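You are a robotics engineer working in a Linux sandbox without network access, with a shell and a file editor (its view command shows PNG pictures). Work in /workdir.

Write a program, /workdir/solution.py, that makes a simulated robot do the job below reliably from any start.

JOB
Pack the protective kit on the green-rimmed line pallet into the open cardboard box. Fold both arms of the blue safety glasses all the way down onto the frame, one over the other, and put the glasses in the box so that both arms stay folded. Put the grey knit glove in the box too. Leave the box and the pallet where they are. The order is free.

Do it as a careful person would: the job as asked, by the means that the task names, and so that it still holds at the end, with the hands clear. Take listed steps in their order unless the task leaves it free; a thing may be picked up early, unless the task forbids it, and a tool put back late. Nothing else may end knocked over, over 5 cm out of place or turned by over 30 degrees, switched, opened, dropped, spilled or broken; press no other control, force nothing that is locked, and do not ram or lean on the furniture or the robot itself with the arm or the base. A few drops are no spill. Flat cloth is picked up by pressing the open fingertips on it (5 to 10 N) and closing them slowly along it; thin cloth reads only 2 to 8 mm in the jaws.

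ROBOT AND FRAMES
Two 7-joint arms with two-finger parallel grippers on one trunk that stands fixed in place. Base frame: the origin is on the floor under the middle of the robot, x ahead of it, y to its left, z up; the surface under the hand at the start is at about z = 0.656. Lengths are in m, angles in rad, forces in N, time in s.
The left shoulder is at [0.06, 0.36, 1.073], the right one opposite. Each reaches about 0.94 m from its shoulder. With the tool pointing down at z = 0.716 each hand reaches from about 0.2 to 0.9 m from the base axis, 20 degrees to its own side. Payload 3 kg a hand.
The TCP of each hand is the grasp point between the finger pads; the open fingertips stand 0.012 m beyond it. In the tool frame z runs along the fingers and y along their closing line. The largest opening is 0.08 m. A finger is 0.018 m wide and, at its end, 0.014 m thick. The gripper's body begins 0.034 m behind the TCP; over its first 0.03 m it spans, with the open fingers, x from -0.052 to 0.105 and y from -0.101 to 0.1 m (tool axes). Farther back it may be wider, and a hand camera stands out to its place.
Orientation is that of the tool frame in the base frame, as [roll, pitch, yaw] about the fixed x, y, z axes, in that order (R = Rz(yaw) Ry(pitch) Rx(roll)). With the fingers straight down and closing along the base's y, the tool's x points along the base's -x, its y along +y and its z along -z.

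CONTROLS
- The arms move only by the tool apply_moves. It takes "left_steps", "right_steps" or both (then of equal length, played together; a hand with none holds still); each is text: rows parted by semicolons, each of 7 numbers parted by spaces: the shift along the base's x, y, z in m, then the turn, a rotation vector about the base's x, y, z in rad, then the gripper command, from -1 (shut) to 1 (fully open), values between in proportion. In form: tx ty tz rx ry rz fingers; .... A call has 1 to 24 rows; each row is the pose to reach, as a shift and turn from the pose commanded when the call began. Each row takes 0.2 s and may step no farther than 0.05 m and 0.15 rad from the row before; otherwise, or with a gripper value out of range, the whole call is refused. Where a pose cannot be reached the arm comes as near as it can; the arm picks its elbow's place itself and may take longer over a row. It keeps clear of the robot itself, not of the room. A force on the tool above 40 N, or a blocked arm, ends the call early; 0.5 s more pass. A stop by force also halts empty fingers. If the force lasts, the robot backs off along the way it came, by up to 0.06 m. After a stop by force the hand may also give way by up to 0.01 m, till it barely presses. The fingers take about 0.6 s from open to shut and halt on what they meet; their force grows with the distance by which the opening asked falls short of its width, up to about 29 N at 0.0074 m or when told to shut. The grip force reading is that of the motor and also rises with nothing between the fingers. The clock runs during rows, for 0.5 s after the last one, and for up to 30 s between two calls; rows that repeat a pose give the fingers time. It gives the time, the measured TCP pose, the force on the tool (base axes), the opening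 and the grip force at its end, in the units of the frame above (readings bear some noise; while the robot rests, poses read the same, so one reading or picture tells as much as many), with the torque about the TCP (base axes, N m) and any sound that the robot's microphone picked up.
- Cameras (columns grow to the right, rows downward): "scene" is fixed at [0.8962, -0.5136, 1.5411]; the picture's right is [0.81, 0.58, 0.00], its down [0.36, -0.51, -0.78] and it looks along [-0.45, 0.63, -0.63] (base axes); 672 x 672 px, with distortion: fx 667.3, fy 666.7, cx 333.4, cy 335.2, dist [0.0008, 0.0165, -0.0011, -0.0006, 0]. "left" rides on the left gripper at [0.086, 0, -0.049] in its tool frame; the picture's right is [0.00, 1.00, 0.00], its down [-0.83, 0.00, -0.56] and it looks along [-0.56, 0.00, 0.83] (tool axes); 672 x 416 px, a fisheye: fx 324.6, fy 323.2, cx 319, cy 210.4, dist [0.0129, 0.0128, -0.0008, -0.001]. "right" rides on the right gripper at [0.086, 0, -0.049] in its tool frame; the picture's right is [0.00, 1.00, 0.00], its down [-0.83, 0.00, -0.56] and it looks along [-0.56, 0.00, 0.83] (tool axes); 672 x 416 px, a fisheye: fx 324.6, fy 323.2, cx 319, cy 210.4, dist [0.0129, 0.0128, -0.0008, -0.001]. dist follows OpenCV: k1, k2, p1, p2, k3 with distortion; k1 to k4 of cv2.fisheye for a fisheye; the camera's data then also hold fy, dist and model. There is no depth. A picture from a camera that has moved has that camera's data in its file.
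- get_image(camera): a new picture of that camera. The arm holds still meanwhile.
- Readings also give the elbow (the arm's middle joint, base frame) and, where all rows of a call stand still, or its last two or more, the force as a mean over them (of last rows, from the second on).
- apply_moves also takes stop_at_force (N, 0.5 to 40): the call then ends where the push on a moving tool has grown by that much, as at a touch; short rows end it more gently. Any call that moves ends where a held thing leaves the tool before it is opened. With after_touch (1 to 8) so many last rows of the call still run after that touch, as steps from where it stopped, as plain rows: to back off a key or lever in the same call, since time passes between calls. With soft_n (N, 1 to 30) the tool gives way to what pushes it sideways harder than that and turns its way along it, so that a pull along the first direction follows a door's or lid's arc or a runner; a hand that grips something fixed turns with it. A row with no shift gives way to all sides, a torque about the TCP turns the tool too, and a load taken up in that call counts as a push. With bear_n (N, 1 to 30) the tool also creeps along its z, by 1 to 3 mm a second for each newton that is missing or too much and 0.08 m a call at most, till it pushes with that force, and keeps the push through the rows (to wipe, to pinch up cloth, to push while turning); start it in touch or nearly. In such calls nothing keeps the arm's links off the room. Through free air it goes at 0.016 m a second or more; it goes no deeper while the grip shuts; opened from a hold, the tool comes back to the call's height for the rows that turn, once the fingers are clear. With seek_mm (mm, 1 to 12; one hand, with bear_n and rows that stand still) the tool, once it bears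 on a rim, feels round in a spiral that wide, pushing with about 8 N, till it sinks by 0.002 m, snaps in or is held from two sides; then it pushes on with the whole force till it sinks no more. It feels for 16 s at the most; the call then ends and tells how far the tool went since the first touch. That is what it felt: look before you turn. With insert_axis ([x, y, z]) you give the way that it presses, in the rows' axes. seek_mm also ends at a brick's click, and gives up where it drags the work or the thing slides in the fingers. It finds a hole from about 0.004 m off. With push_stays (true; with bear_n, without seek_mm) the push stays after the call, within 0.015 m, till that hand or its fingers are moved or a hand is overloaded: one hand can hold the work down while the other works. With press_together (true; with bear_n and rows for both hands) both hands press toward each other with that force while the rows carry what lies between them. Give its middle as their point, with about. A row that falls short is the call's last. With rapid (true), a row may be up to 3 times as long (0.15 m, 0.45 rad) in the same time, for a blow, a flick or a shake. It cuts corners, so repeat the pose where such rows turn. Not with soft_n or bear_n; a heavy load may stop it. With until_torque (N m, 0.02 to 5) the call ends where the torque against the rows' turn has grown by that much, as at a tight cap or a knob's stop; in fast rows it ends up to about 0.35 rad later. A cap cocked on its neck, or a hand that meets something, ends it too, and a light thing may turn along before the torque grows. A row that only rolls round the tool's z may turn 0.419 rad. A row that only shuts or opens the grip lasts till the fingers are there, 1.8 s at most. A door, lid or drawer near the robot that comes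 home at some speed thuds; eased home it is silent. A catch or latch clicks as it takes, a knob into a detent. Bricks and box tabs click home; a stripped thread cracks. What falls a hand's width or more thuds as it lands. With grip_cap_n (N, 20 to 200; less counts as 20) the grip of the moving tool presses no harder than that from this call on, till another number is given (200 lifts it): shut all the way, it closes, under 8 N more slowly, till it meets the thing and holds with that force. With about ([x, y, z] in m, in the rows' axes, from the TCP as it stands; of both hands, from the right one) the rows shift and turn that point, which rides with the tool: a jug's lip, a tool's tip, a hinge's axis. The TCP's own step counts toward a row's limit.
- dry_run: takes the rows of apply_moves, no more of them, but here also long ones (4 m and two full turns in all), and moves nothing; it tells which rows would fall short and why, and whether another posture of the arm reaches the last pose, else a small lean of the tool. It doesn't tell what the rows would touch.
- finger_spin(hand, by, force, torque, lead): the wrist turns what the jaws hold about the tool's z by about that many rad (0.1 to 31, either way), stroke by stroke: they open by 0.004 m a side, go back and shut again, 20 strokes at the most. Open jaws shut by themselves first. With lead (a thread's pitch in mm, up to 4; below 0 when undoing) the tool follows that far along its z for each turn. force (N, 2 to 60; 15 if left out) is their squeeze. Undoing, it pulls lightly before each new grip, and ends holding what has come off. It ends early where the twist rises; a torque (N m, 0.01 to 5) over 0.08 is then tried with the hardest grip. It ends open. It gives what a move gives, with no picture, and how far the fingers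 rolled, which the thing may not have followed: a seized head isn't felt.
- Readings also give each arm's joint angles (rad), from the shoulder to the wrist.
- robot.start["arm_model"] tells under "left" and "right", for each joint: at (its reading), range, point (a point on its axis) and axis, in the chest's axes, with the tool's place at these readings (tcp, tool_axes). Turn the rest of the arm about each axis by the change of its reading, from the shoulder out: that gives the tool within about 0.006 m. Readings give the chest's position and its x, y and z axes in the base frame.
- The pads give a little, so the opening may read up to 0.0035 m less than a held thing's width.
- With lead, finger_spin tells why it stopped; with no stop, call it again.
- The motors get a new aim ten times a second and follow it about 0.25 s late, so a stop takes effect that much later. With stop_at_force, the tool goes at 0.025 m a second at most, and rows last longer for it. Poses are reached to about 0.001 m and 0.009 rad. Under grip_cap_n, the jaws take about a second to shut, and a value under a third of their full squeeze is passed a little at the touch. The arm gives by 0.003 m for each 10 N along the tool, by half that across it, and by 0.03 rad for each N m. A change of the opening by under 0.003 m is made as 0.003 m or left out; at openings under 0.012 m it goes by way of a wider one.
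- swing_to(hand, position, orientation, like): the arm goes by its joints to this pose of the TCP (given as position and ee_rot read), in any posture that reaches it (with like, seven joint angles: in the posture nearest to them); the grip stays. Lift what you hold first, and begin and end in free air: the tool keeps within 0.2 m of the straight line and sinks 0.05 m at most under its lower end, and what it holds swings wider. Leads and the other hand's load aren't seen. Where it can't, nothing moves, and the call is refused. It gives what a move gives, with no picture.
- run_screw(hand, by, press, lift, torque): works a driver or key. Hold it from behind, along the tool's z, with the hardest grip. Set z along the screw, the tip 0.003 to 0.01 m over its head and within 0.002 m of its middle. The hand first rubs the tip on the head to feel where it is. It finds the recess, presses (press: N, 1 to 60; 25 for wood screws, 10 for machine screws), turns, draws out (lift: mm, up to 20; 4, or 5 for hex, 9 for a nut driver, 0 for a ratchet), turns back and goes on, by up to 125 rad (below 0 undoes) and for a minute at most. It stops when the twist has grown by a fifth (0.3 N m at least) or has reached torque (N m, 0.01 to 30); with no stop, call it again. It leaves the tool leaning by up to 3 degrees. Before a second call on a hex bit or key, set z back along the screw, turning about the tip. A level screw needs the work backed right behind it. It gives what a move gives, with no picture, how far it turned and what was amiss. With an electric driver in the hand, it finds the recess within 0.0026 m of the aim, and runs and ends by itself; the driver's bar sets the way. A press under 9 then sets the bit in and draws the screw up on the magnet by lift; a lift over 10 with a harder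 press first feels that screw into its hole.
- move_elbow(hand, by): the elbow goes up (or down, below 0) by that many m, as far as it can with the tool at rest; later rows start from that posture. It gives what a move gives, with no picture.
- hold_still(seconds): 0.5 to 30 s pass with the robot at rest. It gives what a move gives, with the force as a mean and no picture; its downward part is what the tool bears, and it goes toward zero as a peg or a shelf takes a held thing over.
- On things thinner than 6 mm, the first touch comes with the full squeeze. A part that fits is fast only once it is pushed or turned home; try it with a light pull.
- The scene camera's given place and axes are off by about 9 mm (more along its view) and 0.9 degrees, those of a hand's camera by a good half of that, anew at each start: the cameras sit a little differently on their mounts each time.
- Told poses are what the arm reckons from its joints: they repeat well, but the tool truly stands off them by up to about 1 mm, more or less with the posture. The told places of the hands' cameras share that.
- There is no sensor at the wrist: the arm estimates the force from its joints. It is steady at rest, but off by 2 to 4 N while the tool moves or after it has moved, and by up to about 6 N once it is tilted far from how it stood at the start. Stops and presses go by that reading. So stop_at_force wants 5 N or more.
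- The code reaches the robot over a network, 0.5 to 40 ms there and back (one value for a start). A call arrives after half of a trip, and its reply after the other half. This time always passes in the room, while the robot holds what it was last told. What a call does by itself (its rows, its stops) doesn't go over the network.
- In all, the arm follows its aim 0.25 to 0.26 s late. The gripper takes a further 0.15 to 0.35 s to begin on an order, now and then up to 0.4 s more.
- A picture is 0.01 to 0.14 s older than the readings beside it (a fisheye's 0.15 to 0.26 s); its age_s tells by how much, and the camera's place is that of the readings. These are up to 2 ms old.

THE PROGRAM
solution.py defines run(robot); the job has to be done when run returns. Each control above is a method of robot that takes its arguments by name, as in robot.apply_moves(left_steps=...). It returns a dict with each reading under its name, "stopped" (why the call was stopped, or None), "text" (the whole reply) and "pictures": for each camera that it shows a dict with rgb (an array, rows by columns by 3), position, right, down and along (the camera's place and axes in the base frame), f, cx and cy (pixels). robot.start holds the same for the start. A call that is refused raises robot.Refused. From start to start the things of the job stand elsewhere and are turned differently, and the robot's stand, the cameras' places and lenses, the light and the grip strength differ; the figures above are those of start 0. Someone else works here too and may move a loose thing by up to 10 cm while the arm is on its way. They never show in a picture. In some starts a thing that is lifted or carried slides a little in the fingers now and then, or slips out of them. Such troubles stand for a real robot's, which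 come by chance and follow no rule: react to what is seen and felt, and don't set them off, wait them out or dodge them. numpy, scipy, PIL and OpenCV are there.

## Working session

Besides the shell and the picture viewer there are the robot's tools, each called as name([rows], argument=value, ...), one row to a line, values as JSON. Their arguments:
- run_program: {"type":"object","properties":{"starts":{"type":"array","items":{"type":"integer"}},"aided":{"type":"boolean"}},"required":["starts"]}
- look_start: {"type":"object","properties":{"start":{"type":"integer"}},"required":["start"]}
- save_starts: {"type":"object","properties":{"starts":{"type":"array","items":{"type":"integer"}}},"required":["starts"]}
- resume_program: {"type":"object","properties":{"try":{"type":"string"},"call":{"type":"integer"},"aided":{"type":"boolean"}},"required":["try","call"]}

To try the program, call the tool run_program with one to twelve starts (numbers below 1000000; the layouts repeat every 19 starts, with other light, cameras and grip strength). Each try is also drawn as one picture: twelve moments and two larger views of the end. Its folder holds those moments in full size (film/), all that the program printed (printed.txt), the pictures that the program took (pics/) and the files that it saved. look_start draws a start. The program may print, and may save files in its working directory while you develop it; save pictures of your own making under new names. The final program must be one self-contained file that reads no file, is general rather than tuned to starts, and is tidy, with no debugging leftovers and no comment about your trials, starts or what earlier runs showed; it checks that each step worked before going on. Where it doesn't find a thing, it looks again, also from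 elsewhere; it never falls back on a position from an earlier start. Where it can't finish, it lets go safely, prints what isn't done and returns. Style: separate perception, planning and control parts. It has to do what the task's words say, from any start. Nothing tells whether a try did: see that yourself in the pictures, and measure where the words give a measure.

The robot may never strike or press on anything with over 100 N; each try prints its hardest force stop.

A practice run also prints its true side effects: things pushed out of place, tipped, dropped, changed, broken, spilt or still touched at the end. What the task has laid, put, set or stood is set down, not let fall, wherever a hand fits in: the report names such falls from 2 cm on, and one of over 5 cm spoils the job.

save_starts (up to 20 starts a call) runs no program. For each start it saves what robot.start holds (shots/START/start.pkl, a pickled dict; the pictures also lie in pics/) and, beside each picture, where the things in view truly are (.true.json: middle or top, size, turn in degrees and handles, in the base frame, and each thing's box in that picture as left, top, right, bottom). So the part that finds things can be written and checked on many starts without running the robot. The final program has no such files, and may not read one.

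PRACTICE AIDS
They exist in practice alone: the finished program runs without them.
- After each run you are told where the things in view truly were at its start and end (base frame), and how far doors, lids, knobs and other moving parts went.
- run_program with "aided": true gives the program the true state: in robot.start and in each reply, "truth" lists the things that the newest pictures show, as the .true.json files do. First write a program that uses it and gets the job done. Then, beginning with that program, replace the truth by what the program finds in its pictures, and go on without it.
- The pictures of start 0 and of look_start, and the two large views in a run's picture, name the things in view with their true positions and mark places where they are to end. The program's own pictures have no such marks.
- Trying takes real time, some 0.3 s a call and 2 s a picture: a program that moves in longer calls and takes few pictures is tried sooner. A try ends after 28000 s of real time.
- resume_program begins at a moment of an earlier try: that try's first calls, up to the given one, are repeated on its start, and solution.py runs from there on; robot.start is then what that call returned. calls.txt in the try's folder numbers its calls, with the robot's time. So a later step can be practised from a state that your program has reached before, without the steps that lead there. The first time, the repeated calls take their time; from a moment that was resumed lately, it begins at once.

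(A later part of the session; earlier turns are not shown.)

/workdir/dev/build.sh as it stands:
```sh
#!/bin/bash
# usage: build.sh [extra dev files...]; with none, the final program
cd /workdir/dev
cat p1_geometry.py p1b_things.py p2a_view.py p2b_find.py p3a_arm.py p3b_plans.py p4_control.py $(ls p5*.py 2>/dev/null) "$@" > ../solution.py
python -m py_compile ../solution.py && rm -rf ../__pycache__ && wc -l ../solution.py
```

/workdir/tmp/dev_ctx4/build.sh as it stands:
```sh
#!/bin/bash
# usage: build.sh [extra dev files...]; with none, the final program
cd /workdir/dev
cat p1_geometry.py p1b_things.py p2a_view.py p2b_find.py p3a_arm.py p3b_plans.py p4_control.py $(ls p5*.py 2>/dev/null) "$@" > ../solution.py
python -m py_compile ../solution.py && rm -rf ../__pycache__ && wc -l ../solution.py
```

```bash
cd /workdir && cat dev/p1_geometry.py dev/p1b_things.py
```

```text
"""Fold the safety glasses and pack them, with the knit glove, into the open box.

The file has five parts: geometry, perception, planning, control and the job itself.
Lengths are in metres, angles in radians, and poses in the robot's base frame.
"""
from contextlib import suppress
from copy import copy
from dataclasses import dataclass, field, replace
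from functools import cached_property
from itertools import permutations, product

import cv2
import numpy as np
from scipy.optimize import least_squares
from scipy.spatial import cKDTree
from scipy.spatial.transform import Rotation

# ======================================================================================
# Geometry: the shapes of the things and of the hand
# ======================================================================================

X, Y, Z = np.eye(3)
HANDS = ("right", "left")
FULL_OPENING = 0.08
FINGERTIP = 0.012                           # the fingertips stand this far beyond the TCP
CAMERA_IN_TOOL = np.array([0.086, 0.0, -0.049])
CAMERA_PITCH = 0.595                        # the hand camera's lean from the tool's z

BOX_HEIGHT = 0.240
BOX_FLOOR = 0.006                           # thickness of the box's bottom
BOX_INNER = np.array([0.181, 0.136])        # half sizes
BOX_RIM = np.array([0.189, 0.1435])
BOX_FLAPS = np.array([0.204, 0.159])
BOX_FLAP_HEIGHT = 0.110                     # lower edge of the flaps that hang outside


def unit(v):
    v = np.asarray(v, float)
    return v / np.linalg.norm(v, axis=-1, keepdims=True)


def turn(vector):
    """Rotation matrix of a rotation vector."""
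    return Rotation.from_rotvec(vector).as_matrix()


def turn_between(start, end):
    """Rotation vector that takes one orientation to another."""
    return Rotation.from_matrix(end @ np.swapaxes(start, -1, -2)).as_rotvec()


def heading(angle):
    return np.array([np.cos(angle), np.sin(angle), 0.0])


def azimuth(v):
    return np.arctan2(v[..., 1], v[..., 0])


def wrap(angle):
    return (angle + np.pi) % (2 * np.pi) - np.pi


def tool_down(yaw, lean=0.0, toward=0.0):
    """Tool pointing down, its camera facing `yaw`, the wrist leaning by `lean` to `toward`."""
    upright = turn(Z * yaw) @ np.diag([-1.0, 1.0, -1.0])
    return turn(np.cross(Z, heading(toward)) * lean) @ upright


def resample(points, step):
    """Evenly spaced points along a polyline."""
    points = np.asarray(points, float)
    length = np.r_[0, np.cumsum(np.linalg.norm(np.diff(points, axis=0), axis=1))]
    at = np.linspace(0, length[-1], int(np.ceil(length[-1] / step)) + 1)
    return np.column_stack([np.interp(at, length, column) for column in points.T])


def rectangle_distance(points, half):
    """Signed distance of 2D points from a centred rectangle."""
    gap = np.abs(points) - half
    return np.linalg.norm(np.maximum(gap, 0), axis=-1) + np.minimum(gap.max(axis=-1), 0)


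@dataclass
class Box:
    """The open box: the middle of its underside and the heading of its long side."""
    origin: np.ndarray
    yaw: float

    @property
    def rim(self):
        return self.origin[2] + BOX_HEIGHT

    @property
    def floor(self):
        return self.origin[2] + BOX_FLOOR

    def local(self, points):
        return (np.asarray(points) - self.origin) @ turn(Z * self.yaw)

    def world(self, points):
        return np.asarray(points) @ turn(Z * self.yaw).T + self.origin

    def corners(self, half, height):
        return self.world([[a * half[0], b * half[1], height] for a, b in ((1, 1), (-1, 1), (-1, -1), (1, -1))])

    def hull(self):
        return np.vstack([self.corners(BOX_RIM, BOX_HEIGHT), self.corners(BOX_RIM - 0.005, 0.0),
                          self.corners((BOX_FLAPS[0], BOX_INNER[1]), BOX_FLAP_HEIGHT),
                          self.corners((BOX_INNER[0], BOX_FLAPS[1]), BOX_FLAP_HEIGHT)])

    def contains(self, points, margin=0.0):
        local = self.local(points)
        return (rectangle_distance(local[..., :2], BOX_INNER) < -margin) & (local[..., 2] < BOX_HEIGHT)

    def wall_distance(self, points):
        local = self.local(points)
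        flat = np.maximum(rectangle_distance(local[..., :2], BOX_FLAPS),
                          -rectangle_distance(local[..., :2], BOX_INNER))
        above = local[..., 2] - BOX_HEIGHT
        return np.hypot(np.maximum(flat, 0), np.maximum(above, 0)) + np.minimum(np.maximum(flat, above), 0)

    def hides(self, eye, points):
        """Whether a wall stands between the eye and each point."""
        eye, points = self.local(eye), self.local(points)
        hidden = np.zeros(points.shape[:-1], bool)
        for axis, side in product((0, 1), (-1, 1)):
            span = points[..., axis] - eye[..., axis]
            share = (side * BOX_RIM[axis] - eye[..., axis]) / np.where(np.abs(span) < 1e-9, 1e-9, span)
            hit = eye + share[..., None] * (points - eye)
            hidden |= ((share > 0) & (share < 1) & (hit[..., 2] < BOX_HEIGHT)
                       & (np.abs(hit[..., 1 - axis]) < BOX_FLAPS[1 - axis]))
        return hidden


# The glasses' own frame: u runs from the left hinge to the right one, v from the lens's
# lower edge to the brow bar, and w from the front of the lens towards the ears.
LEFT_ARM, RIGHT_ARM = 0, 1
HINGES = np.array([[-0.072, 0.015, 0.041], [0.072, 0.023, 0.041]])
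FOLD_STOP = np.radians(88)
FOLD_TOLERANCE = np.radians(6)      # how far pictures may misjudge a folded arm
ROD_RADIUS = 0.0027
HALF_BROW = np.array([[0.013, 0.0218, 0.0056], [0.033, 0.0218, 0.0070], [0.048, 0.0218, 0.0125],
                      [0.060, 0.0218, 0.0225], [0.0684, 0.0218, 0.0345], [0.072, 0.0218, 0.041]])
BROW = np.vstack([HALF_BROW[::-1] * [-1, 1, 1], HALF_BROW])
LENS_EDGES = np.vstack([BROW * [1, 0, 1] + [0, v, -0.0056] for v in (-0.0225, 0.0225)])
# One arm, as (distance from the hinge, bend inward, bend along v).
ARM_SHAPE = np.array([[0.0, 0.0, 0.0], [0.045, -0.0022, 0.0005], [0.0887, -0.0006, -0.003], [0.1116, 0.0056, -0.0213]])

# The glove's own frame: x runs from the middle of the hem to the fingers, y to the thumb.
GLOVE_OUTLINE = 0.001 * np.array([
    (0, 29), (57, 30), (65, 38), (73, 58), (85, 71), (104, 81), (110, 79), (114, 71), (101, 60), (91, 47),
    (98, 42), (127, 51), (155, 60), (166, 58), (166, 46), (139, 31), (166, 28), (177, 21), (175, 12),
    (153, 2), (174, -4), (180, -12), (175, -20), (145, -25), (166, -41), (168, -50), (158, -53),
    (128, -45), (98, -40), (68, -37), (51, -30), (1, -29)])
GLOVE_THICKNESS = 0.028
GLOVE_HEM = np.array([0.003, 0.0, 0.016])


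@dataclass
class Thing:
    """A loose thing's pose."""
    origin: np.ndarray
    axes: np.ndarray

    def world(self, points):
        return np.asarray(points) @ self.axes.T + self.origin

    @property
    def yaw(self):
        return azimuth(self.axes[:, 0])


@dataclass
class Glasses(Thing):
    folds: np.ndarray = field(default_factory=lambda: np.zeros(2))

    @staticmethod
    def arm_axes(arm, fold):
        """Rows: along the arm, inward from it, and along its hinge, in the glasses' frame."""
        side = np.sign(HINGES[arm, 0])
        return np.array([[-side * np.sin(fold), 0, np.cos(fold)], [-side * np.cos(fold), 0, -np.sin(fold)], Y])

    def arm(self, arm, fold=None):
        fold = self.folds[arm] if fold is None else fold
        return self.world(HINGES[arm] + ARM_SHAPE @ self.arm_axes(arm, fold))

    def rods(self):
        """The blue parts as polylines: left arm, right arm, brow bar."""
        return [self.arm(LEFT_ARM), self.arm(RIGHT_ARM), self.world(BROW)]

    def points(self):
        return np.vstack([resample(rod, 0.008) for rod in self.rods()] + [self.world(LENS_EDGES)])

    @property
    def middle(self):
        return self.world([0, 0, 0.025])

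    @property
    def lowest(self):
        arms = np.vstack([self.arm(LEFT_ARM), self.arm(RIGHT_ARM)])
        return min(self.world(LENS_EDGES)[:, 2].min(), arms[:, 2].min() - ROD_RADIUS)

    @property
    def base(self):
        return np.array([*self.middle[:2], self.lowest])

    @property
    def open_arms(self):
        return [arm for arm in (LEFT_ARM, RIGHT_ARM) if self.folds[arm] < FOLD_STOP - FOLD_TOLERANCE]

    @property
    def raised_arms(self):
        """The open arms that a fingertip can push down: those of glasses that lie on their lens."""
        return self.open_arms if self.lens_down else []

    @property
    def folded(self):
        return replace(self, folds=np.full(2, FOLD_STOP))

    def with_folded(self, arm):
        return replace(self, folds=np.where(np.arange(2) == arm, FOLD_STOP, self.folds))

    @property
    def nearest_way(self):
        """The one of the frame's own six directions that points most nearly up."""
        up = self.axes[2]
        return np.sign(up) * (np.abs(up) == np.abs(up).max())

    @property
    def lens_down(self):
        return self.nearest_way[2] > 0


@dataclass
class Glove(Thing):
    thumb: int = 1      # +1 with the thumb on the left of the fingers' direction, else -1

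    def outline(self):
        flat = resample(np.vstack([GLOVE_OUTLINE, GLOVE_OUTLINE[:1]]), 0.012)
        return np.column_stack([flat[:, 0], flat[:, 1] * self.thumb, np.full(len(flat), GLOVE_HEM[2])])

    def points(self):
        palm = [(x, y, GLOVE_THICKNESS) for x in np.arange(0.01, 0.16, 0.02) for y in (-0.015, 0.015)]
        return self.world(np.vstack([self.outline(), palm]))

    @property
    def base(self):
        return self.world([0.085, 0.005 * self.thumb, 0.0])

    @property
    def hem(self):
        return self.world(GLOVE_HEM)
```

```bash
cd /workdir && cat dev/p3b_plans.py
```

```text
HAND_SPHERES = hand_spheres()
SHUT_FINGERTIPS = 0.001 * np.array(list(product(range(-9, 10, 2), range(-14, 15, 2), range(-12, 1, 2))))
NO_POINTS = np.zeros((0, 3))
WALL_GAP = 0.010            # least distance kept from the box,
THING_GAP = 0.007           # from other things,
WORK_GAP = 0.0035           # and of the gripper's body from the thing worked on
AMPLE_MARGIN = 0.020        # more room than this makes a path no better
HOVER_EMPTY = 0.075         # height of the TCP over the box's rim while the arm swings
HOVER_LOADED = 0.140
HOVER_REACH = 0.71          # farthest that the TCP hovers from the shoulder
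DESCENT_STEPS = 7
SWEEP_STEPS = 11
CARRY_STEPS = 6


@dataclass
class Path:
    """Tool poses for one hand, with the postures in which they start and end."""
    hand: str
    positions: np.ndarray
    orientations: np.ndarray
    joints: np.ndarray
    end_joints: np.ndarray
    score: float

    def poses(self, start=0, stop=None):
        return list(zip(self.positions, self.orientations))[start:stop]


@dataclass
class Hold:
    """How a thing may be taken."""
    thing: Thing
    point: np.ndarray       # the TCP's place on it
    grips: list             # pairs of a tool orientation and its cost
    opening: float
    widths: tuple           # what the jaws read while they hold it
    release_lift: float     # how much higher it is let go than it was taken
    carry_lift: float       # how high it is lifted to be moved over the pallet
    snug_width: float = np.inf      # a soft thing that reads wider than this may be squeezed out

    @cached_property
    def body(self):
        return self.thing.points()

    def laid(self, spots, points):
        """Where points of the thing come to be when it is set down at each spot (x, y, z, turn)."""
        return (points - self.thing.base) @ turn(spots[:, 3:] * Z).transpose(0, 2, 1) + spots[:, None, :3]

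    def load(self, grip, radius=0.004):
        """The thing as spheres in the tool frame."""
        points = (thinned(self.body, 40) - self.point) @ grip
        return np.column_stack([points, np.full(len(points), radius)])

    def moved(self, spot):
        """The thing as it lies once it is set down at a spot."""
        return replace(self.thing, origin=self.laid(spot[None], self.thing.origin[None])[0, 0],
                       axes=turn(Z * spot[3]) @ self.thing.axes)


@dataclass
class Move:
    """A way to move a thing: the hold, the paths that take it and set it down, and the spot where it ends."""
    hold: Hold
    take: Path
    put: Path
    spot: np.ndarray

    @property
    def score(self):
        return self.take.score + self.put.score

    @property
    def result(self):
        return self.hold.moved(self.spot)


def grips_across(yaw, leans, rolls=(0.0,)):
    """Orientations whose jaws close across the heading `yaw`, leaning along it and rolled about it."""
    def both_ways(sizes):
        return sorted({sign * size for size in sizes for sign in (-1, 1)})
    return [(turn(heading(yaw) * roll) @ tool_down(yaw + flip, lean, yaw), 0.015 * abs(lean) + 0.1 * abs(roll))
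            for flip, lean, roll in product((0, np.pi), both_ways(leans), both_ways(rolls))]


def frame_holds(glasses):
    """The ways to take the glasses by their frame, the best first; none if they stand on end."""
    places = {(0, 0, 1): [(-0.052, 0.0, 0.017), (0.052, 0.0, 0.017)],       # lens down: across an end, where it rises
              (0, 0, -1): [(-0.035, 0.0, 0.006), (0.035, 0.0, 0.006)],      # lens up: across the lens
              (0, -1, 0): [(-0.022, 0.007, 0.025)],                         # on an edge: over lens and arms,
              (0, 1, 0): [(0.0, 0.014, 0.025)]}                             # which also shuts the arms
    grips, held = grips_across(glasses.yaw, (0.0, 0.2, 0.4)), glasses if glasses.lens_down else glasses.folded
    return [Hold(held, glasses.world(place), [(grip, cost + 0.015 * rank) for grip, cost in grips],
                 FULL_OPENING if glasses.nearest_way[1] else 0.07, (0.028, 0.055), 0.001, 0.04)
            for rank, place in enumerate(places.get(tuple(glasses.nearest_way), []))]


def arm_hold(glasses, arm):
    """By the top of a standing arm."""
    along = Glasses.arm_axes(arm, glasses.folds[arm])[0] @ glasses.axes.T
    grips = grips_across(glasses.yaw + np.pi / 2, (0.0, 0.25, 0.5, 0.7), (0.0, 0.25))
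    return Hold(glasses, glasses.world(HINGES[arm] - 0.002 * Y) + 0.086 * along, grips, 0.04, (0.001, 0.012), 0.0, 0.04)


def wrist_hold(glove):
    """Low across the glove's wrist, short of the thumb. It is snug once the wrist arches up between the pads."""
    return Hold(glove, glove.world([0.040, 0.0, 0.0145]), grips_across(glove.yaw, (0.0, 0.2, 0.4)), FULL_OPENING,
                (0.002, 0.035), 0.014, 0.085, snug_width=0.011)


def finger_hold(glove):
    """Across the ends of the glove's fingers, to draw it away from the box."""
    return Hold(glove, glove.world([0.160, -0.013 * glove.thumb, 0.015]), grips_across(glove.yaw, (0.0, 0.2, 0.4)),
                FULL_OPENING, (0.002, 0.045), 0.006, 0.02)


def distance_to(points, centres):
    return cKDTree(points).query(centres)[0] if len(points) else np.full(centres.shape[:-1], np.inf)


def crowding(points, laid):
    """The cost of laying a thing close to, or over, these points."""
    apart = distance_to(points * (X + Y), laid * (X + Y))
    return 0.08 * np.clip(1 - apart.min(axis=1) / 0.03, 0, 1) ** 2 + 0.3 * np.mean(apart < 0.014, axis=1)


class Planner:
    """Chooses tool paths that the arms can follow without touching anything but their work."""

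    def __init__(self, start):
        chest = np.array(start["chest position"])
        self.arms = {hand: ArmModel(start["arm_model"][hand], chest) for hand in HANDS}
        self.box = None
        self.wall_gap = WALL_GAP

    def keep_further_off(self):
        """Leave more room to the box from now on."""
        self.wall_gap += 0.006

    # ---- paths in general ----

    def descent(self, hand, position, hover):
        """Positions from a hover straight down to `position`; a far hover is drawn in a little."""
        top = np.array([position[0], position[1], max(self.box.rim + hover, position[2])])
        out = (top - self.arms[hand].shoulder) * (X + Y)
        start = top - unit(out) * max(np.linalg.norm(out) - HOVER_REACH, 0)
        top[2] = max(top[2] - 0.06, position[2])
        return np.vstack([start, np.linspace(top, position, DESCENT_STEPS - 1)])

    def rank(self, hand, positions, orientations, costs, opening, others=NO_POINTS, work=None, load=None, joints=None):
        """The candidates that are reachable and clear, best first, as (index, Path).

        positions is candidates x steps x 3; orientations has one entry for each candidate, or for
        each of its steps. No part of the arm may touch `others`. `work` gives, for each step, the
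        points that only the fingers may touch. `load` are spheres in the tool frame that have to
        clear the box's walls. `joints` is the posture to start from, if the arm has no choice.
        """
        arm, fingers, (count, steps) = self.arms[hand], finger_spheres(opening), positions.shape[:2]
        orientations = np.broadcast_to(np.reshape(orientations, (count, -1, 3, 3)), (count, steps, 3, 3))
        extra = fingers if load is None else np.vstack([fingers, load])
        tool = np.vstack([HAND_SPHERES, extra])
        at_end = tool[:, :3] @ orientations[:, -1].transpose(0, 2, 1) + positions[:, -1:]
        alive = np.flatnonzero((self.box.wall_distance(at_end) - tool[:, 3]).min(axis=1) > self.wall_gap)
        if not len(alive):
            return []
        first = np.zeros((count, 7))
        first[alive] = arm.posture(positions[alive, 0], orientations[alive, 0])[0] if joints is None else joints
        joints, margin = first[alive], np.full(len(alive), AMPLE_MARGIN)
        for step in range(steps):
            joints, miss = arm.follow(joints, positions[alive, step], orientations[alive, step])
            centres, radii = arm.body(joints, extra)
            body = len(radii) - len(extra)
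            own = body + len(fingers)
            to_work = distance_to(work[step] if work else NO_POINTS, centres[:, :body]) - radii[:body]
            margin = np.min([
                margin,
                (self.box.wall_distance(centres) - radii).min(axis=1) - self.wall_gap,
                (centres[:, :body, 2] - radii[:body]).min(axis=1) - self.box.floor - THING_GAP,
                (distance_to(others, centres[:, :own]) - radii[:own]).min(axis=1) - THING_GAP,
                3 * (to_work.min(axis=1) - WORK_GAP),
                0.1 * (arm.slack(joints) - 0.08),
                np.where(miss < 0.002, np.inf, -1)], axis=0)
            alive, joints, margin = alive[margin > 0], joints[margin > 0], margin[margin > 0]
            if not len(alive):
                return []
        paths = [(i, Path(hand, positions[i], orientations[i], first[i], end, room - costs[i]))
                 for i, end, room in zip(alive, joints, margin)]
        return sorted(paths, key=lambda pair: -pair[1].score)

    def best(self, *arguments, **options):
        paths = self.rank(*arguments, **options)
        return paths[0][1] if paths else None

    def high_pose(self, hand, ahead, outward, yaw=0.0):
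        """A pose well above all things, placed from the hand's shoulder."""
        arm = self.arms[hand]
        position = arm.shoulder + [ahead, outward * np.sign(arm.shoulder[1]), 0.17]
        joints = arm.posture(position, tool_down(yaw))[0][0]
        return Path(hand, position[None], tool_down(yaw)[None], joints, joints, 0.0)

    def parking(self, hand):
        """A pose beside the work, out of the other arm's way."""
        return self.high_pose(hand, 0.32, 0.12)

    def lookouts(self):
        """Poses from which the hand cameras together see all that the arms reach."""
        return [self.high_pose(hand, ahead, outward) for hand in HANDS
                for ahead, outward in ((0.35, -0.15), (0.60, -0.15), (0.50, -0.36))]

    def nearer_hand(self, place):
        return min(HANDS, key=lambda hand: np.linalg.norm(place - self.arms[hand].shoulder))

    # ---- looking ----

    def look(self, hand, points, yaws, lean=0.0, distance=0.34):
        """A hover from which the hand's camera sees the points, near one of `yaws` and the given lean."""
        middle = (points.min(axis=0) + points.max(axis=0)) / 2
        positions, orientations, costs = [], [], []
        for yaw, tilt, aim in product(np.arange(24) * np.pi / 12, (-0.2, 0.0, 0.2, 0.4, 0.55), (0.08, 0.25, 0.42)):
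            orientation = tool_down(yaw, tilt, yaw)
            slope = CAMERA_PITCH - tilt - aim
            sight = heading(yaw) * np.sin(slope) - Z * np.cos(slope)
            eye_over_tcp = orientation @ CAMERA_IN_TOOL
            rise = max(distance * np.cos(slope), self.box.rim + HOVER_EMPTY + eye_over_tcp[2] - middle[2])
            eye = middle - sight * rise / np.cos(slope)
            unseen = np.mean(self.box.hides(eye, points) | ~self._in_sight(points - eye, orientation))
            positions.append([eye - eye_over_tcp])
            orientations.append(orientation)
            costs.append(unseen + 0.1 * np.abs(wrap(yaw - np.array(yaws))).min() + 0.15 * abs(tilt - lean) + 0.1 * aim)
        return self.best(hand, np.array(positions), np.array(orientations), costs, FULL_OPENING)

    @staticmethod
    def _in_sight(offsets, orientation):
        sine, cosine = np.sin(CAMERA_PITCH), np.cos(CAMERA_PITCH)
        x, y, z = (offsets @ orientation @ np.array([[0, 1, 0], [-cosine, 0, -sine], [-sine, 0, cosine]]).T).T
        across = np.hypot(x, y) + 1e-9
        x, y = np.arctan2(across, z) * np.array([x, y]) / across
        return clear_of_hand(x, y + 0.03, FULL_OPENING) & (y > -0.58) & (np.abs(x) < 0.9)

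    # ---- folding ----

    def fold_by(self, hand, glasses, arm, others):
        """The shut fingertips come down behind one arm, sweep it round its hinge to the stop, and rise."""
        angles = np.linspace(min(glasses.folds[arm], FOLD_STOP - 0.1), FOLD_STOP, SWEEP_STEPS)
        other_is_down = glasses.folds[1 - arm] > 1.3
        to_other = glasses.axes[:, 1] * np.sign(HINGES[1 - arm, 1] - HINGES[arm, 1])

        def touching(orientation, angle, gap):
            along, inward, hinge = Glasses.arm_axes(arm, angle) @ glasses.axes.T
            radius = np.interp(angle, [0, FOLD_STOP], [0.078, 0.064])
            tip = glasses.world(HINGES[arm] - 0.001 * Y) + along * radius - orientation[:, 2] * FINGERTIP
            bulk = SHUT_FINGERTIPS @ orientation.T
            return tip - inward * ((bulk[np.abs(bulk @ hinge) < ROD_RADIUS] @ inward).max() + ROD_RADIUS + 0.001 + gap)

        positions, orientations, costs = [], [], []
        leans = [(0.0, 0.0)] + list(product((0.25, 0.5, 0.7), np.arange(8) * np.pi / 4))
        for quarter, twist, (lean, toward) in product(range(4), (0.0, -0.3, 0.3), leans):
            orientation = tool_down(glasses.yaw + quarter * np.pi / 2 + twist, lean, glasses.yaw + toward)
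            dip = other_is_down * max(-orientation[:, 2] @ to_other, 0)     # the low edge would land on the other arm
            if dip < 0.2:
                sweep = [touching(orientation, angle, 0.0) for angle in angles]
                positions.append(np.vstack([self.descent(hand, touching(orientation, angles[0], 0.018), HOVER_EMPTY),
                                            sweep, self.descent(hand, sweep[-1], HOVER_EMPTY)[::-2]]))
                orientations.append(orientation)
                costs.append(0.012 * lean + 0.012 * abs(twist) + 0.002 * (quarter % 2) + 0.04 * dip)
        angles = np.r_[np.full(DESCENT_STEPS, angles[0]), angles, np.full(DESCENT_STEPS, FOLD_STOP)]
        still = others if other_is_down else np.vstack([others, resample(glasses.arm(1 - arm), 0.008)])
        work = [np.vstack([resample(glasses.arm(arm, angle), 0.008), glasses.world(BROW)]) for angle in angles]
        return self.best(hand, np.array(positions), np.array(orientations), costs, 0.0, still, work)

    def fold_in_turn(self, glasses, arms, others, busy_hand=None):
        """Paths that fold the arms in this order, as far as that can be done. The hand at work is favoured."""
        paths = []
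        for arm in arms:
            choice = [path for hand in HANDS if (path := self.fold_by(hand, glasses, arm, others))]
            if not choice:
                break
            paths.append(max(choice, key=lambda path: path.score + 0.006 * (path.hand == busy_hand)))
            glasses, busy_hand = glasses.with_folded(arm), paths[-1].hand
        return paths

    def next_fold(self, glasses, arms, others, busy_hand):
        """The one of `arms` that is best folded first and its path, or None."""
        plans = [(order[0], paths) for order in permutations(arms)
                 if (paths := self.fold_in_turn(glasses, order, others, busy_hand))]
        if not plans:
            return None
        arm, paths = max(plans, key=lambda plan: sum(1 + path.score for path in plan[1]))
        return arm, paths[0]

    # ---- carrying ----

    def takes(self, hand, hold, others):
        """The ways in which a hand can come down on a thing, best first."""
        orientations, costs = zip(*hold.grips)
        positions = np.repeat(self.descent(hand, hold.point, HOVER_LOADED)[None], len(costs), axis=0)
        work = [hold.body] * DESCENT_STEPS
        return [path for _, path in self.rank(hand, positions, orientations, costs, hold.opening, others, work)]

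    def puts(self, hand, grip, hold, spots, costs, others):
        """The ways down from a hover that set a held thing on one of the spots, best first."""
        if not len(spots):
            return []
        ends = hold.laid(spots, hold.point[None])[:, 0] + Z * hold.release_lift
        positions = np.array([self.descent(hand, end, HOVER_LOADED) for end in ends])
        orientations = turn(spots[:, 3:] * Z) @ grip
        return self.rank(hand, positions, orientations, costs, hold.opening, others, load=hold.load(grip))

    def box_spots(self, hold):
        """The spots at which a thing lies on the box's floor, clear of its walls."""
        grid = product(np.linspace(-0.12, 0.12, 13), np.linspace(-0.08, 0.08, 9), np.arange(12) * np.pi / 6)
        spots = np.array([[*self.box.world([x, y, BOX_FLOOR]), self.box.yaw + yaw - hold.thing.yaw]
                          for x, y, yaw in grid])
        return spots[self.box.contains(hold.laid(spots, hold.body), WALL_GAP + 0.004).all(axis=1)]

    def footprints(self, hold):
        """Parts of the box's floor that a thing and the fingers that lay it could take, with their costs."""
        spots, options = self.box_spots(hold), []
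        ways = [(hand, take.orientations[-1], 0.0) for hand in HANDS for take in self.takes(hand, hold, NO_POINTS)[:2]]
        ways += [(self.nearer_hand(self.box.origin), grip, 0.012) for grip, cost in hold.grips if cost == 0]
        for hand, grip, extra in ways:
            shape = np.vstack([hold.body, finger_spheres(hold.opening + 0.02)[:, :3] @ grip.T + hold.point])
            laid = hold.laid(spots, shape)
            paths = self.puts(hand, grip, hold, spots, np.full(len(spots), extra), NO_POINTS)
            options += [(laid[i], -path.score) for i, path in paths[::len(paths) // 80 + 1]]
        return options

    def pack(self, holds, others, next_hold=None):
        """The best move that lays a thing in the box by one of its holds, or None.

        With `next_hold`, room is left in the box for that thing.
        """
        if self.box.wall_distance(holds[0].body).min() < 0:        # it would catch on a flap
            return None
        spots = self.box_spots(holds[0])
        laid = holds[0].laid(spots, holds[0].body[::2])
        costs = crowding(others, laid)
        footprints = self.footprints(next_hold) if next_hold else []
        if footprints:
            costs += np.min([crowding(shape, laid) + cost for shape, cost in footprints], axis=0)
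        moves = [Move(hold, take, put, spots[i]) for hold, hand in product(holds, HANDS)
                 for take in self.takes(hand, hold, others)[:4]
                 for i, put in self.puts(hand, take.orientations[-1], hold, spots, costs, others)[:1]]
        return max(moves, key=lambda move: move.score, default=None)

    # ---- making room ----

    def glasses_workable(self, glasses, others):
        """Whether the glasses can be folded and packed from where they lie."""
        return self.pack(frame_holds(glasses.folded), others) is not None and any(
            len(self.fold_in_turn(glasses, order, others)) == len(order) for order in permutations(glasses.raised_arms))

    def pallet_spots(self, hold, bare, others):
        """Spots on the bare pallet where the hand nearer to the box can take a thing, and their costs."""
        grid = np.array(list(product(np.arange(-0.39, 0.31, 0.03), np.arange(-0.3, 0.31, 0.03), [0.0],
                                     np.arange(-4, 5) * np.pi / 6)))
        spots = grid + [*hold.thing.base, 0.0]
        laid = hold.laid(spots, thinned(hold.body, 40))
        room = np.minimum(bare.room_at(laid), distance_to(others, laid) - 0.02).min(axis=1)
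        costs = (0.04 * np.linalg.norm(grid[:, :2], axis=1) + 0.003 * np.abs(grid[:, 3]) - 0.5 * np.minimum(room, 0.04)
                 - 0.2 * np.minimum(self.box.wall_distance(laid).min(axis=1), 0.12))
        spots, costs = spots[room > 0.015], costs[room > 0.015]
        hand, best = self.nearer_hand(self.box.origin), np.full(len(spots), np.inf)
        for grip in [grip for grip, cost in hold.grips if cost == 0]:
            for i, path in self.puts(hand, grip, hold, spots, costs, others):
                best[i] = min(best[i], -path.score)
        return spots[np.isfinite(best)], best[np.isfinite(best)]

    def shifts(self, take, hold, spots, costs, others):
        """The ways low over the pallet from a take to each of the spots, best first.

        A thing that lies close to the box may start out as close as it is.
        """
        shares = np.r_[np.linspace(0, 1, CARRY_STEPS), 1.0]
        lifts = np.r_[np.full(CARRY_STEPS, hold.carry_lift), hold.release_lift]
        ends = hold.laid(spots, hold.point[None])
        positions = hold.point + shares[:, None] * (ends - hold.point) + lifts[:, None] * Z
        spins = turn((spots[:, 3, None] * shares).reshape(-1, 1) * Z).reshape(len(spots), -1, 3, 3)
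        grip = take.orientations[-1]
        load = hold.load(grip, min(0.004, self.box.wall_distance(hold.body).min() - self.wall_gap - 0.003))
        return self.rank(take.hand, positions, spins @ grip, costs, hold.opening, others, load=load,
                         joints=take.end_joints)

    def make_room(self, holds, packing_hold, bare, others, workable):
        """A move, by one of the holds, to a spot on the pallet where the thing is `workable`, or None."""
        spots, costs = self.pallet_spots(packing_hold, bare, others)
        for hold in holds if len(spots) else ():
            takes = sorted((take for hand in HANDS for take in self.takes(hand, hold, others)), key=lambda t: -t.score)
            moves = [Move(hold, take, shift, spots[i]) for take in takes[:3]
                     for i, shift in self.shifts(take, hold, spots, costs, others)[:12:3]]
            for move in sorted(moves, key=lambda move: -move.score)[:6]:
                if workable(move.result):
                    return move
        return None
```

```bash
cd /workdir && cat dev/p4_control.py
```

```text
# ======================================================================================
# Control: moves, jaws and pictures
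# ======================================================================================

MOST_ROWS = 24
FREE_STEP = 0.030           # length of a row in free air,
LOADED_STEP = 0.018         # with a thing in the hand,
NEAR_STEP = 0.007           # and close to the work
TURN_STEP = 0.10
TOUCH_FORCE = 7.0
SEAT_FORCE = 8.0
BUMP_FORCE = 12.0


class Setback(Exception):
    """A step did not go as planned; the scene has to be looked at again."""


class Blocked(Setback):
    """The arm ran into something."""


class Rig:
    """The robot's arms, jaws and cameras."""

    def __init__(self, robot):
        self.robot, self.readings = robot, robot.start
        self.openings = dict.fromkeys(HANDS, FULL_OPENING)
        self.cameras = {name: Camera(picture) for name, picture in robot.start["pictures"].items()}
        self.first_views = [View(self.cameras[name], picture) for name, picture in robot.start["pictures"].items()]

    def pose(self, hand):
        return (np.array(self.readings[f"{hand}_position"]),
                Rotation.from_euler("xyz", self.readings[f"{hand}_ee_rot"]).as_matrix())

    def width(self, hand):
        return self.readings[f"{hand}_gripper_width"]

    def view(self, name):
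        """A picture taken at rest, since the hand cameras lag behind the readings."""
        self.readings = self.robot.hold_still(seconds=0.5)
        picture = self.robot.get_image(camera=name)["pictures"][name]
        return View(self.cameras[name], picture, self.width(name) if name in HANDS else FULL_OPENING)

    def swing(self, path):
        """Go by the joints to the hover at which a path starts."""
        angles = Rotation.from_matrix(path.orientations[0]).as_euler("xyz")
        self._call(self.robot.swing_to, hand=path.hand, position=path.positions[0].tolist(),
                   orientation=angles.tolist(), like=path.joints.tolist())
        if self.readings["stopped"] or np.linalg.norm(self.pose(path.hand)[0] - path.positions[0]) > 0.01:
            raise Setback(f"the {path.hand} hand did not reach its hover")

    def glide(self, hand, poses, step=FREE_STEP):
        """Move in straight lines through the poses."""
        stop = self._play(hand, self._rows(hand, poses, step))
        if stop:
            raise (Blocked if "blocked" in stop else Setback)(f"the {hand} hand {stop.split(';')[0]}")

    def feel(self, hand, position, step, force=TOUCH_FORCE):
        """Move slowly to a position, stopping at a touch. Returns whether it touched."""
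        rows = self._rows(hand, [(position, self.pose(hand)[1])], step)
        return bool(self._play(hand, rows, stop_at_force=force))

    def jaws(self, hand, opening):
        self.openings[hand] = opening
        self._play(hand, [self.pose(hand)])

    def grip(self, hand):
        """Shut the jaws, and wait until they have sunk into what they hold."""
        for _ in range(5):
            before = self.width(hand)
            self.jaws(hand, 0.0)
            if before - self.width(hand) < 0.0007:
                return

    def _rows(self, hand, poses, step):
        """The way through the poses, cut into steps that the controller accepts."""
        rows = [self.pose(hand)]
        for position, orientation in poses:
            last_position, last_orientation = rows[-1]
            shift, spin = position - last_position, turn_between(last_orientation, orientation)
            count = int(max(np.linalg.norm(shift) / step, np.linalg.norm(spin) / TURN_STEP)) + 1
            rows += [(last_position + shift * share, turn(spin * share) @ last_orientation)
                     for share in np.arange(1, count + 1) / count]
        return rows[1:]

    def _play(self, hand, rows, **options):
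        """Send the rows. Returns why they were stopped, or None."""
        grip = 2 * self.openings[hand] / FULL_OPENING - 1
        for first in range(0, len(rows), MOST_ROWS):
            position, orientation = self.pose(hand)
            steps = "; ".join(" ".join(f"{number:.5f}" for number in (*(p - position), *turn_between(orientation, o), grip))
                              for p, o in rows[first:first + MOST_ROWS])
            self._call(self.robot.apply_moves, **{f"{hand}_steps": steps}, **options)
            if self.readings["stopped"]:
                return self.readings["stopped"]
        return None

    def _call(self, control, **arguments):
        try:
            self.readings = control(**arguments)
        except self.robot.Refused as refusal:
            raise Setback(f"a move was refused: {refusal}") from refusal


class Pilot:
    """Makes whole motions of one hand at a time, with the other hand parked."""

    def __init__(self, rig, planner):
        self.rig, self.planner = rig, planner
        self.busy_hand = None

    def rise(self, hand, hover=HOVER_EMPTY, step=FREE_STEP):
        position, orientation = self.rig.pose(hand)
        if self.planner.box is not None and position[2] < self.planner.box.rim + hover - 0.005:
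            way = self.planner.descent(hand, position, hover)[-2::-1]
            self.rig.glide(hand, [(point, orientation) for point in way], step)

    def park(self, hand):
        parking = self.planner.parking(hand)
        if np.linalg.norm(self.rig.pose(hand)[0] - parking.positions[0]) > 0.02:
            self.rise(hand)
            self.rig.swing(parking)

    def withdraw(self):
        """Leave the work with both hands, as far as each can."""
        for hand in sorted(HANDS, key=lambda hand: hand != self.busy_hand):
            try:
                self.park(hand)
            except Setback as setback:
                print(f"Could not withdraw: {setback}.")

    def fly(self, path):
        """Bring a hand to the hover at which a path starts."""
        self.park(HANDS[1 - HANDS.index(path.hand)])
        self.rise(path.hand)
        self.rig.swing(path)
        self.busy_hand = path.hand

    def come_down(self, path, opening, check):
        """Follow a path's descent, calling `check` at its hover and again shortly before its end."""
        self.fly(path)
        self.rig.jaws(path.hand, opening)
        check(path.hand)
        self.rig.glide(path.hand, path.poses(1, DESCENT_STEPS - 1))
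        check(path.hand)
        if self.rig.feel(path.hand, path.positions[DESCENT_STEPS - 1], 0.005, BUMP_FORCE):
            raise Setback(f"the {path.hand} hand met something on its way down")

    def fold(self, path, check):
        """Sweep an arm of the glasses down and press it lightly. Returns whether its stop was felt."""
        self.come_down(path, 0.0, check)
        sweep = path.poses(DESCENT_STEPS, DESCENT_STEPS + SWEEP_STEPS)
        end, orientation = sweep.pop()
        self.rig.glide(path.hand, sweep + [(end + 0.003 * Z, orientation)], NEAR_STEP)
        felt = self.rig.feel(path.hand, end - 0.008 * Z, 0.0005, SEAT_FORCE)
        self.rig.glide(path.hand, [(end + 0.02 * Z, orientation)], NEAR_STEP)
        self.rise(path.hand)
        return felt

    def pick(self, take, hold, check):
        """Grip a thing. If the grip is not snug, try again just beside it."""
        hand = take.hand
        self.come_down(take, hold.opening, check)
        self.rig.grip(hand)
        for aside in (-0.004, 0.004):
            if self.rig.width(hand) > hold.snug_width:
                self.rig.jaws(hand, hold.opening)
                self.rig.glide(hand, [(hold.point + aside * hold.thing.axes[:, 0], take.orientations[-1])])
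                self.rig.grip(hand)
        self.check_grip(hand, hold)

    def holds(self, hand, hold):
        return self.rig.openings[hand] == 0 and hold.widths[0] < self.rig.width(hand) < hold.widths[1]

    def check_grip(self, hand, hold):
        if not self.holds(hand, hold):
            raise Setback(f"the {hand} hand does not hold its thing")

    def lay(self, path, hold, start):
        """Follow a path from the step `start` on, feel for the support at its end, and let go."""
        hand, end = path.hand, path.positions[-1]
        self.rig.glide(hand, path.poses(start, -1) + [(end + 0.02 * Z, path.orientations[-1])], LOADED_STEP)
        self.check_grip(hand, hold)
        self.rig.feel(hand, end, 0.002)
        self.release(hand, hold)

    def release(self, hand, hold):
        self.rig.jaws(hand, hold.opening)
        position, orientation = self.rig.pose(hand)
        self.rig.glide(hand, [(position + 0.04 * Z, orientation)], NEAR_STEP)
        self.rise(hand)

    def put_back(self, take, hold):
        """After a setback: take what the hand still holds back as far as that goes, set it down, and let go."""
        hand = take.hand
        self.rig.jaws(hand, self.rig.openings[hand])            # lets jaws that have lost their thing close
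        if self.holds(hand, hold) and np.linalg.norm(self.rig.pose(hand)[0] - hold.point) > 0.01:
            with suppress(Setback):
                self.rise(hand, HOVER_LOADED, LOADED_STEP)
                self.rig.swing(take)
                self.rig.glide(hand, take.poses(1, -1), LOADED_STEP)
            if self.holds(hand, hold):
                self.rig.feel(hand, np.r_[self.rig.pose(hand)[0][:2], hold.point[2] + hold.release_lift], 0.003)
        self.release(hand, hold)

    def carry(self, move, check, check_box):
        """Take a thing, lift it over the rim, and lay it in the box."""
        hand = move.take.hand
        try:
            self.pick(move.take, move.hold, check)
            self.rig.glide(hand, move.take.poses(0, -1)[::-1], LOADED_STEP)
            self.check_grip(hand, move.hold)
            self.rig.swing(move.put)
            check_box(hand)
            self.lay(move.put, move.hold, 1)
        except Setback:
            self.put_back(move.take, move.hold)
            raise

    def shift(self, move, check):
        """Take a thing, and move it low over the pallet."""
        try:
            self.pick(move.take, move.hold, check)
            self.lay(move.put, move.hold, 0)
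        except Setback:
            self.put_back(move.take, move.hold)
            raise
```

```bash
cd /workdir && cat dev/p5_job.py
```

```text
# ======================================================================================
# The job: keep track of the things, and choose the next step from what is seen
# ======================================================================================

PALLET_HEIGHT = 0.72        # first guess; the fit of the glasses measures it
GOOD_MATCH = 0.75
SURE_MATCH = 0.88
MOST_STEPS = 14
MOST_PRESSES = 2


class Moved(Setback):
    """A picture taken on the way shows a thing away from where it was."""


def surroundings(place, size):
    """The corners of a cube that rests on a place."""
    return place + size * (np.array(list(product((-0.5, 0.5), repeat=3))) + Z / 2)


def points_of(thing):
    return NO_POINTS if thing is None else thing.points()


class Scout:
    """Moves the hand cameras to find the things, and holds what is known about them.

    `box`, `glasses` and `glove` are None while they have not been found.
    """

    def __init__(self, rig, planner, pilot):
        self.rig, self.planner, self.pilot = rig, planner, pilot
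        self.table = PALLET_HEIGHT
        self.glasses = self.glove = None
        self.calibrated = set()
        self.wary = True                        # whether the things are checked on the way to them
        self.views = list(rig.first_views)      # the latest pictures, oldest first

    @property
    def box(self):
        return self.planner.box

    def survey(self, alarmed):
        """Find all three things afresh. If an alarm proves false, the next approach goes unchecked."""
        before = self.places()
        if self.box is None and not self.spot_box():
            return
        uncalibrated = [] if self.calibrated else HANDS
        for hand in uncalibrated:
            self.find_glasses(hand)
        for _ in range(3):
            if self.measure_box() or not self.spot_box():
                break
        if not uncalibrated:
            self.track_glasses(self.glasses)
        self.track_glove(self.glove)
        after = self.places()
        self.wary = not (alarmed and len(before) == len(after) and np.allclose(before, after, atol=0.006))

    def places(self):
        """A few points on each known thing, by which a move of any of them shows."""
        things = [thing for thing in (self.glasses, self.glove) if thing is not None]
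        return np.vstack([thing.world([0 * X, 0.07 * X]) for thing in things] + [self.box.origin if self.box else NO_POINTS])

    def view(self, name):
        self.views = self.views[-3:] + [self.rig.view(name)]
        return self.views[-1]

    def look(self, hand, points, yaws, lean=0.0, distance=0.34):
        """A list with one view of the points, or an empty one if the hand can't get there."""
        path = self.planner.look(hand, points, yaws, lean, distance)
        if path is None:
            return []
        self.pilot.fly(path)
        self.rig.jaws(hand, FULL_OPENING)
        return [self.view(hand)]

    def wider_search(self):
        """Groups of views from ever more places: the latest ones, then new ones all over the work."""
        yield self.views[::-1]
        for hand in HANDS:
            self.pilot.park(hand)
        yield [self.view("scene")]
        for lookout in self.planner.lookouts():
            self.pilot.fly(lookout)
            yield [self.view(lookout.hand)]

    def hand_for(self, place):
        """The hand that is to look at a place: the one at work, if it is not too far away."""
        hand = self.pilot.busy_hand
        if hand is None or np.linalg.norm((place - self.planner.arms[hand].shoulder)[:2]) > HOVER_REACH:
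            return self.planner.nearer_hand(place)
        return hand

    def support_at(self, place):
        return self.box.floor if self.box.contains(place) else self.table

    # ---- the box ----

    def spot_box(self):
        """Place the box roughly, from whatever views show it. Returns whether one did."""
        for views in self.wider_search():
            near = spot_colour(views, cardboard_mask, self.table + 0.6 * BOX_HEIGHT, 0.25)
            box = None if near is None else fit_box(views, near, self.table, 0.008)
            if box is not None:
                self.planner.box = box
                return True
        return False

    def measure_box(self):
        """Fit the box in a view from above it. Returns whether it fitted."""
        rim = self.box.corners(BOX_RIM + 0.02, BOX_HEIGHT + 0.001)
        views = self.look(self.hand_for(self.box.origin), rim, self.box.yaw + np.array([-1, 1]) * np.pi / 2, 0.3, 0.38)
        box = fit_box(views, self.box.origin, self.table, 0.004)
        if box is None or box_match(views[0], box) < 0.7:
            return False
        self.planner.box = box
        return True

    def check_box(self, hand):
        if box_has_moved(self.view(hand), self.box) and self.wary:
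            raise Moved("the box is not where it was")

    # ---- the glasses ----

    def examine_glasses(self, hand, near):
        """Fit the glasses in views from three sides, or None. This also calibrates the hand's camera, once."""
        camera = self.rig.cameras[hand]
        toward, views = azimuth(near - self.planner.arms[hand].shoulder), []
        for side, lean in ((-1.3, 0.3), (0.0, 0.0), (1.3, 0.15)):
            place = np.array([*near[:2], self.support_at(near)])
            views += self.look(hand, surroundings(place, 0.13), [toward + side], lean)
            near = spot_colour(views, frame_mask, place[2] + 0.04, 0.09)
            if near is None:
                return None
        glasses, mounts, match = search_glasses(views, near, self.support_at(near), self.box,
                                                () if hand in self.calibrated else (camera,))
        if match < GOOD_MATCH:
            return None
        if not self.calibrated and not self.box.contains(glasses.middle):
            self.table = glasses.lowest
        camera.mount = mounts.get(camera, camera.mount)
        self.calibrated.add(hand)
        return glasses

    def find_glasses(self, hand=None):
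        for views in self.wider_search():
            near = spot_colour(views, frame_mask, self.table + 0.04, 0.09)
            self.glasses = None if near is None else self.examine_glasses(hand or self.hand_for(near), near)
            if self.glasses is not None:
                return

    def track_glasses(self, expected):
        """Look at the glasses from the side, where they are expected; search if they are not so."""
        if expected is not None:
            sides = expected.yaw + np.array([-1, 1]) * np.pi / 2
            views = self.look(self.hand_for(expected.middle), expected.points(), sides)
            self.glasses, _ = fit_glasses(views, expected, self.support_at(expected.middle))
            if worst_match(views, self.glasses, self.box) > SURE_MATCH and self.glasses.open_arms == expected.open_arms:
                return
        self.find_glasses()

    def check_glasses(self, hand):
        self.check_box(hand)
        if glasses_have_moved(self.views[-1], self.glasses, self.box) and self.wary:
            raise Moved("the glasses are not where they were")

    # ---- the glove ----

    def examine_glove(self, expected):
        """The glove as a view from above the place of `expected` shows it, or None."""
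        hand = self.hand_for(expected.base)
        views = self.look(hand, expected.points(), expected.yaw + np.array([-0.7, 0.0, 0.7]), 0.3)
        return find_glove(views[0], self.table, self.box, expected) if views else None

    def track_glove(self, expected):
        """Look at the glove where it is expected; search if it is not there."""
        self.glove = None if expected is None else self.examine_glove(expected)
        for views in self.wider_search() if self.glove is None else ():
            glimpse = next(filter(None, (find_glove(view, self.table, self.box) for view in views)), None)
            self.glove = None if glimpse is None else self.examine_glove(glimpse)
            if self.glove is not None:
                return

    def check_glove(self, hand):
        self.check_box(hand)
        if glove_has_moved(self.views[-1], self.glove, self.box) and self.wary:
            raise Moved("the glove is not where it was")

    # ---- the pallet ----

    def bare_top(self, place):
        """A map of the free pallet around a place, from two views."""
        hand = self.planner.nearer_hand(place - Y * 0.2)
        toward, views = azimuth(place - self.planner.arms[hand].shoulder), []
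        for side in (-0.8, 0.8):
            views += self.look(hand, surroundings(place, 0.1), [toward + side], 0.3, 0.45)
        return BareTop(views, place, self.table, self.box)


class Packer:
    """Does the job step by step, looking again after each step."""

    def __init__(self, robot):
        self.rig, self.planner = Rig(robot), Planner(robot.start)
        self.pilot = Pilot(self.rig, self.planner)
        self.scout = Scout(self.rig, self.planner, self.pilot)
        self.presses_due = [MOST_PRESSES] * 2       # for each arm; none once it is felt and seen on its stop

    def packed(self, thing):
        return thing is not None and self.planner.box.contains(thing.points()).mean() > 0.9

    def fold_glasses(self):
        """Fold an arm that is open or not known to be on its stop. Returns whether one was."""
        scout, glasses = self.scout, self.scout.glasses
        due = [arm for arm in (LEFT_ARM, RIGHT_ARM) if arm in glasses.open_arms or self.presses_due[arm] > 0]
        plan = self.planner.next_fold(glasses, due, points_of(scout.glove), self.pilot.busy_hand)
        if plan is None:
            return False
        arm, path = plan
        felt = self.pilot.fold(path, scout.check_glasses)
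        scout.track_glasses(glasses.with_folded(arm))
        seen = scout.glasses is not None and scout.glasses.folds[arm] > FOLD_STOP - FOLD_TOLERANCE / 2
        self.presses_due[arm] = 0 if felt and seen else self.presses_due[arm] - 1
        return True

    def move_glasses(self, motion, move, *checks):
        """Carry or shift the glasses. If that goes wrong, their arms have to be pressed again."""
        try:
            motion(move, self.scout.check_glasses, *checks)
        except Moved:
            raise
        except Setback:
            self.presses_due = [MOST_PRESSES] * 2
            raise
        self.scout.track_glasses(move.result)

    def pack_glasses(self):
        """Lay the folded glasses in the box, leaving room for the glove. Returns whether there was a way to."""
        scout = self.scout
        next_hold = None if scout.glove is None or self.packed(scout.glove) else wrist_hold(scout.glove)
        move = self.planner.pack(frame_holds(scout.glasses), points_of(scout.glove), next_hold)
        if move is None:
            return False
        self.move_glasses(self.pilot.carry, move, scout.check_box)
        return True

    def shift_glasses(self):
        """Move the glasses to a place on the pallet with room to work. Returns whether there was a way to."""
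        scout, glasses, others = self.scout, self.scout.glasses, points_of(self.scout.glove)
        holds = [arm_hold(glasses, arm) for arm in glasses.raised_arms] + frame_holds(glasses)
        move = self.planner.make_room(holds, frame_holds(glasses)[0], scout.bare_top(glasses.base), others,
                                      lambda moved: self.planner.glasses_workable(moved, others))
        if move is None:
            return False
        self.move_glasses(self.pilot.shift, move)
        return True

    def glasses_step(self):
        """Do the next thing that the glasses need. Returns whether anything was done."""
        glasses = self.scout.glasses
        if glasses is None or not frame_holds(glasses):
            return False
        if self.packed(glasses):
            return self.fold_glasses() if glasses.lens_down else bool(glasses.open_arms) and self.pack_glasses()
        if not self.planner.glasses_workable(glasses, points_of(self.scout.glove)) and self.shift_glasses():
            return True
        return (glasses.lens_down and self.fold_glasses()) or (not glasses.raised_arms and self.pack_glasses())

    def shift_glove(self):
        """Move the glove to a place on the pallet from which it can be packed. Returns whether there was a way to."""
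        scout, glove, others = self.scout, self.scout.glove, points_of(self.scout.glasses)
        holds = [wrist_hold(glove), finger_hold(glove)]
        move = self.planner.make_room(holds, holds[0], scout.bare_top(glove.hem), others,
                                      lambda moved: self.planner.pack([wrist_hold(moved)], others) is not None)
        if move is None:
            return False
        self.pilot.shift(move, scout.check_glove)
        scout.track_glove(move.result)
        scout.measure_box()                         # the pallet rolls easily
        return True

    def glove_step(self):
        """Pack the glove, or first move it to where that goes well. Returns whether anything was done."""
        scout, glove = self.scout, self.scout.glove
        if glove is None or self.packed(glove):
            return False
        move = self.planner.pack([wrist_hold(glove)], points_of(scout.glasses))
        near_hand = self.planner.nearer_hand(scout.box.origin)
        if (move is None or (move.put.score < -0.03 and move.put.hand != near_hand)) and self.shift_glove():
            return True
        if move is None:
            return False
        self.pilot.carry(move, scout.check_glove, scout.check_box)
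        scout.track_glove(move.result)
        scout.track_glasses(scout.glasses)
        return True

    def work(self):
        """Take steps until none is left. After a setback all things are looked for afresh."""
        setback = Setback("nothing is known yet")
        for _ in range(MOST_STEPS):
            try:
                if setback is not None:
                    self.scout.survey(isinstance(setback, Moved))
                setback = None
                if self.scout.box is None or not (self.glasses_step() or self.glove_step()):
                    return
                self.scout.wary = True
            except Setback as trouble:
                print(f"Looking again: {trouble}.")
                setback = trouble
                if isinstance(trouble, Blocked):
                    self.planner.keep_further_off()

    def left_undone(self):
        glasses = self.scout.glasses
        checks = {"the glasses are not seen to be folded": glasses is not None and not glasses.open_arms,
                  "the glasses are not seen in the box": self.packed(glasses),
                  "the glove is not seen in the box": self.packed(self.scout.glove)}
        return [words for words, done in checks.items() if not done]


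def run(robot):
    packer = Packer(robot)
    packer.work()
    packer.pilot.withdraw()
    undone = packer.left_undone()
    print(f"Not done: {'; '.join(undone)}." if undone else "The glasses are folded and packed, and so is the glove.")
```

```bash
cd /workdir && dev/build.sh && python - <<'E'
import ast,re,collections
src=open('solution.py').read()
t=ast.parse(src)
names=[]
for n in ast.walk(t):
    if isinstance(n,(ast.FunctionDef,ast.ClassDef)): names.append(n.name)
for n in t.body:
    if isinstance(n,ast.Assign):
        for x in ast.walk(n.targets[0]):
            if isinstance(x,ast.Name): names.append(x.id)
    if isinstance(n,(ast.Import,ast.ImportFrom)):
        for a in n.names: names.append(a.asname or a.name)
words=collections.Counter(re.findall(r'[A-Za-z_]\w*',src))
print([n for n in set(names) if words[n]<2])
# unused arguments
for n in ast.walk(t):
    if isinstance(n,ast.FunctionDef):
        used={x.id for x in ast.walk(n) if isinstance(x,ast.Name)}
        un=[a.arg for a in n.args.args if a.arg not in used and a.arg!='self']
        if un: print(n.name,un)
        st={x.id for x in ast.walk(n) if isinstance(x,ast.Name) and isinstance(x.ctx,ast.Store)}
        ld={x.id for x in ast.walk(n) if isinstance(x,ast.Name) and isinstance(x.ctx,ast.Load)}
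        if st-ld-{'_'}: print(n.name,'stored',st-ld)
print(max(len(l) for l in src.splitlines()))
print(re.findall(r'.*(?:open\(|truth|imwrite|pickle|print\().*',src))
E
```

```text
1847 ../solution.py
['run']
125
['                print(f"Could not withdraw: {setback}.")', '                print(f"Looking again: {trouble}.")', '    print(f"Not done: {\'; \'.join(undone)}." if undone else "The glasses are folded and packed, and so is the glove.")']
```

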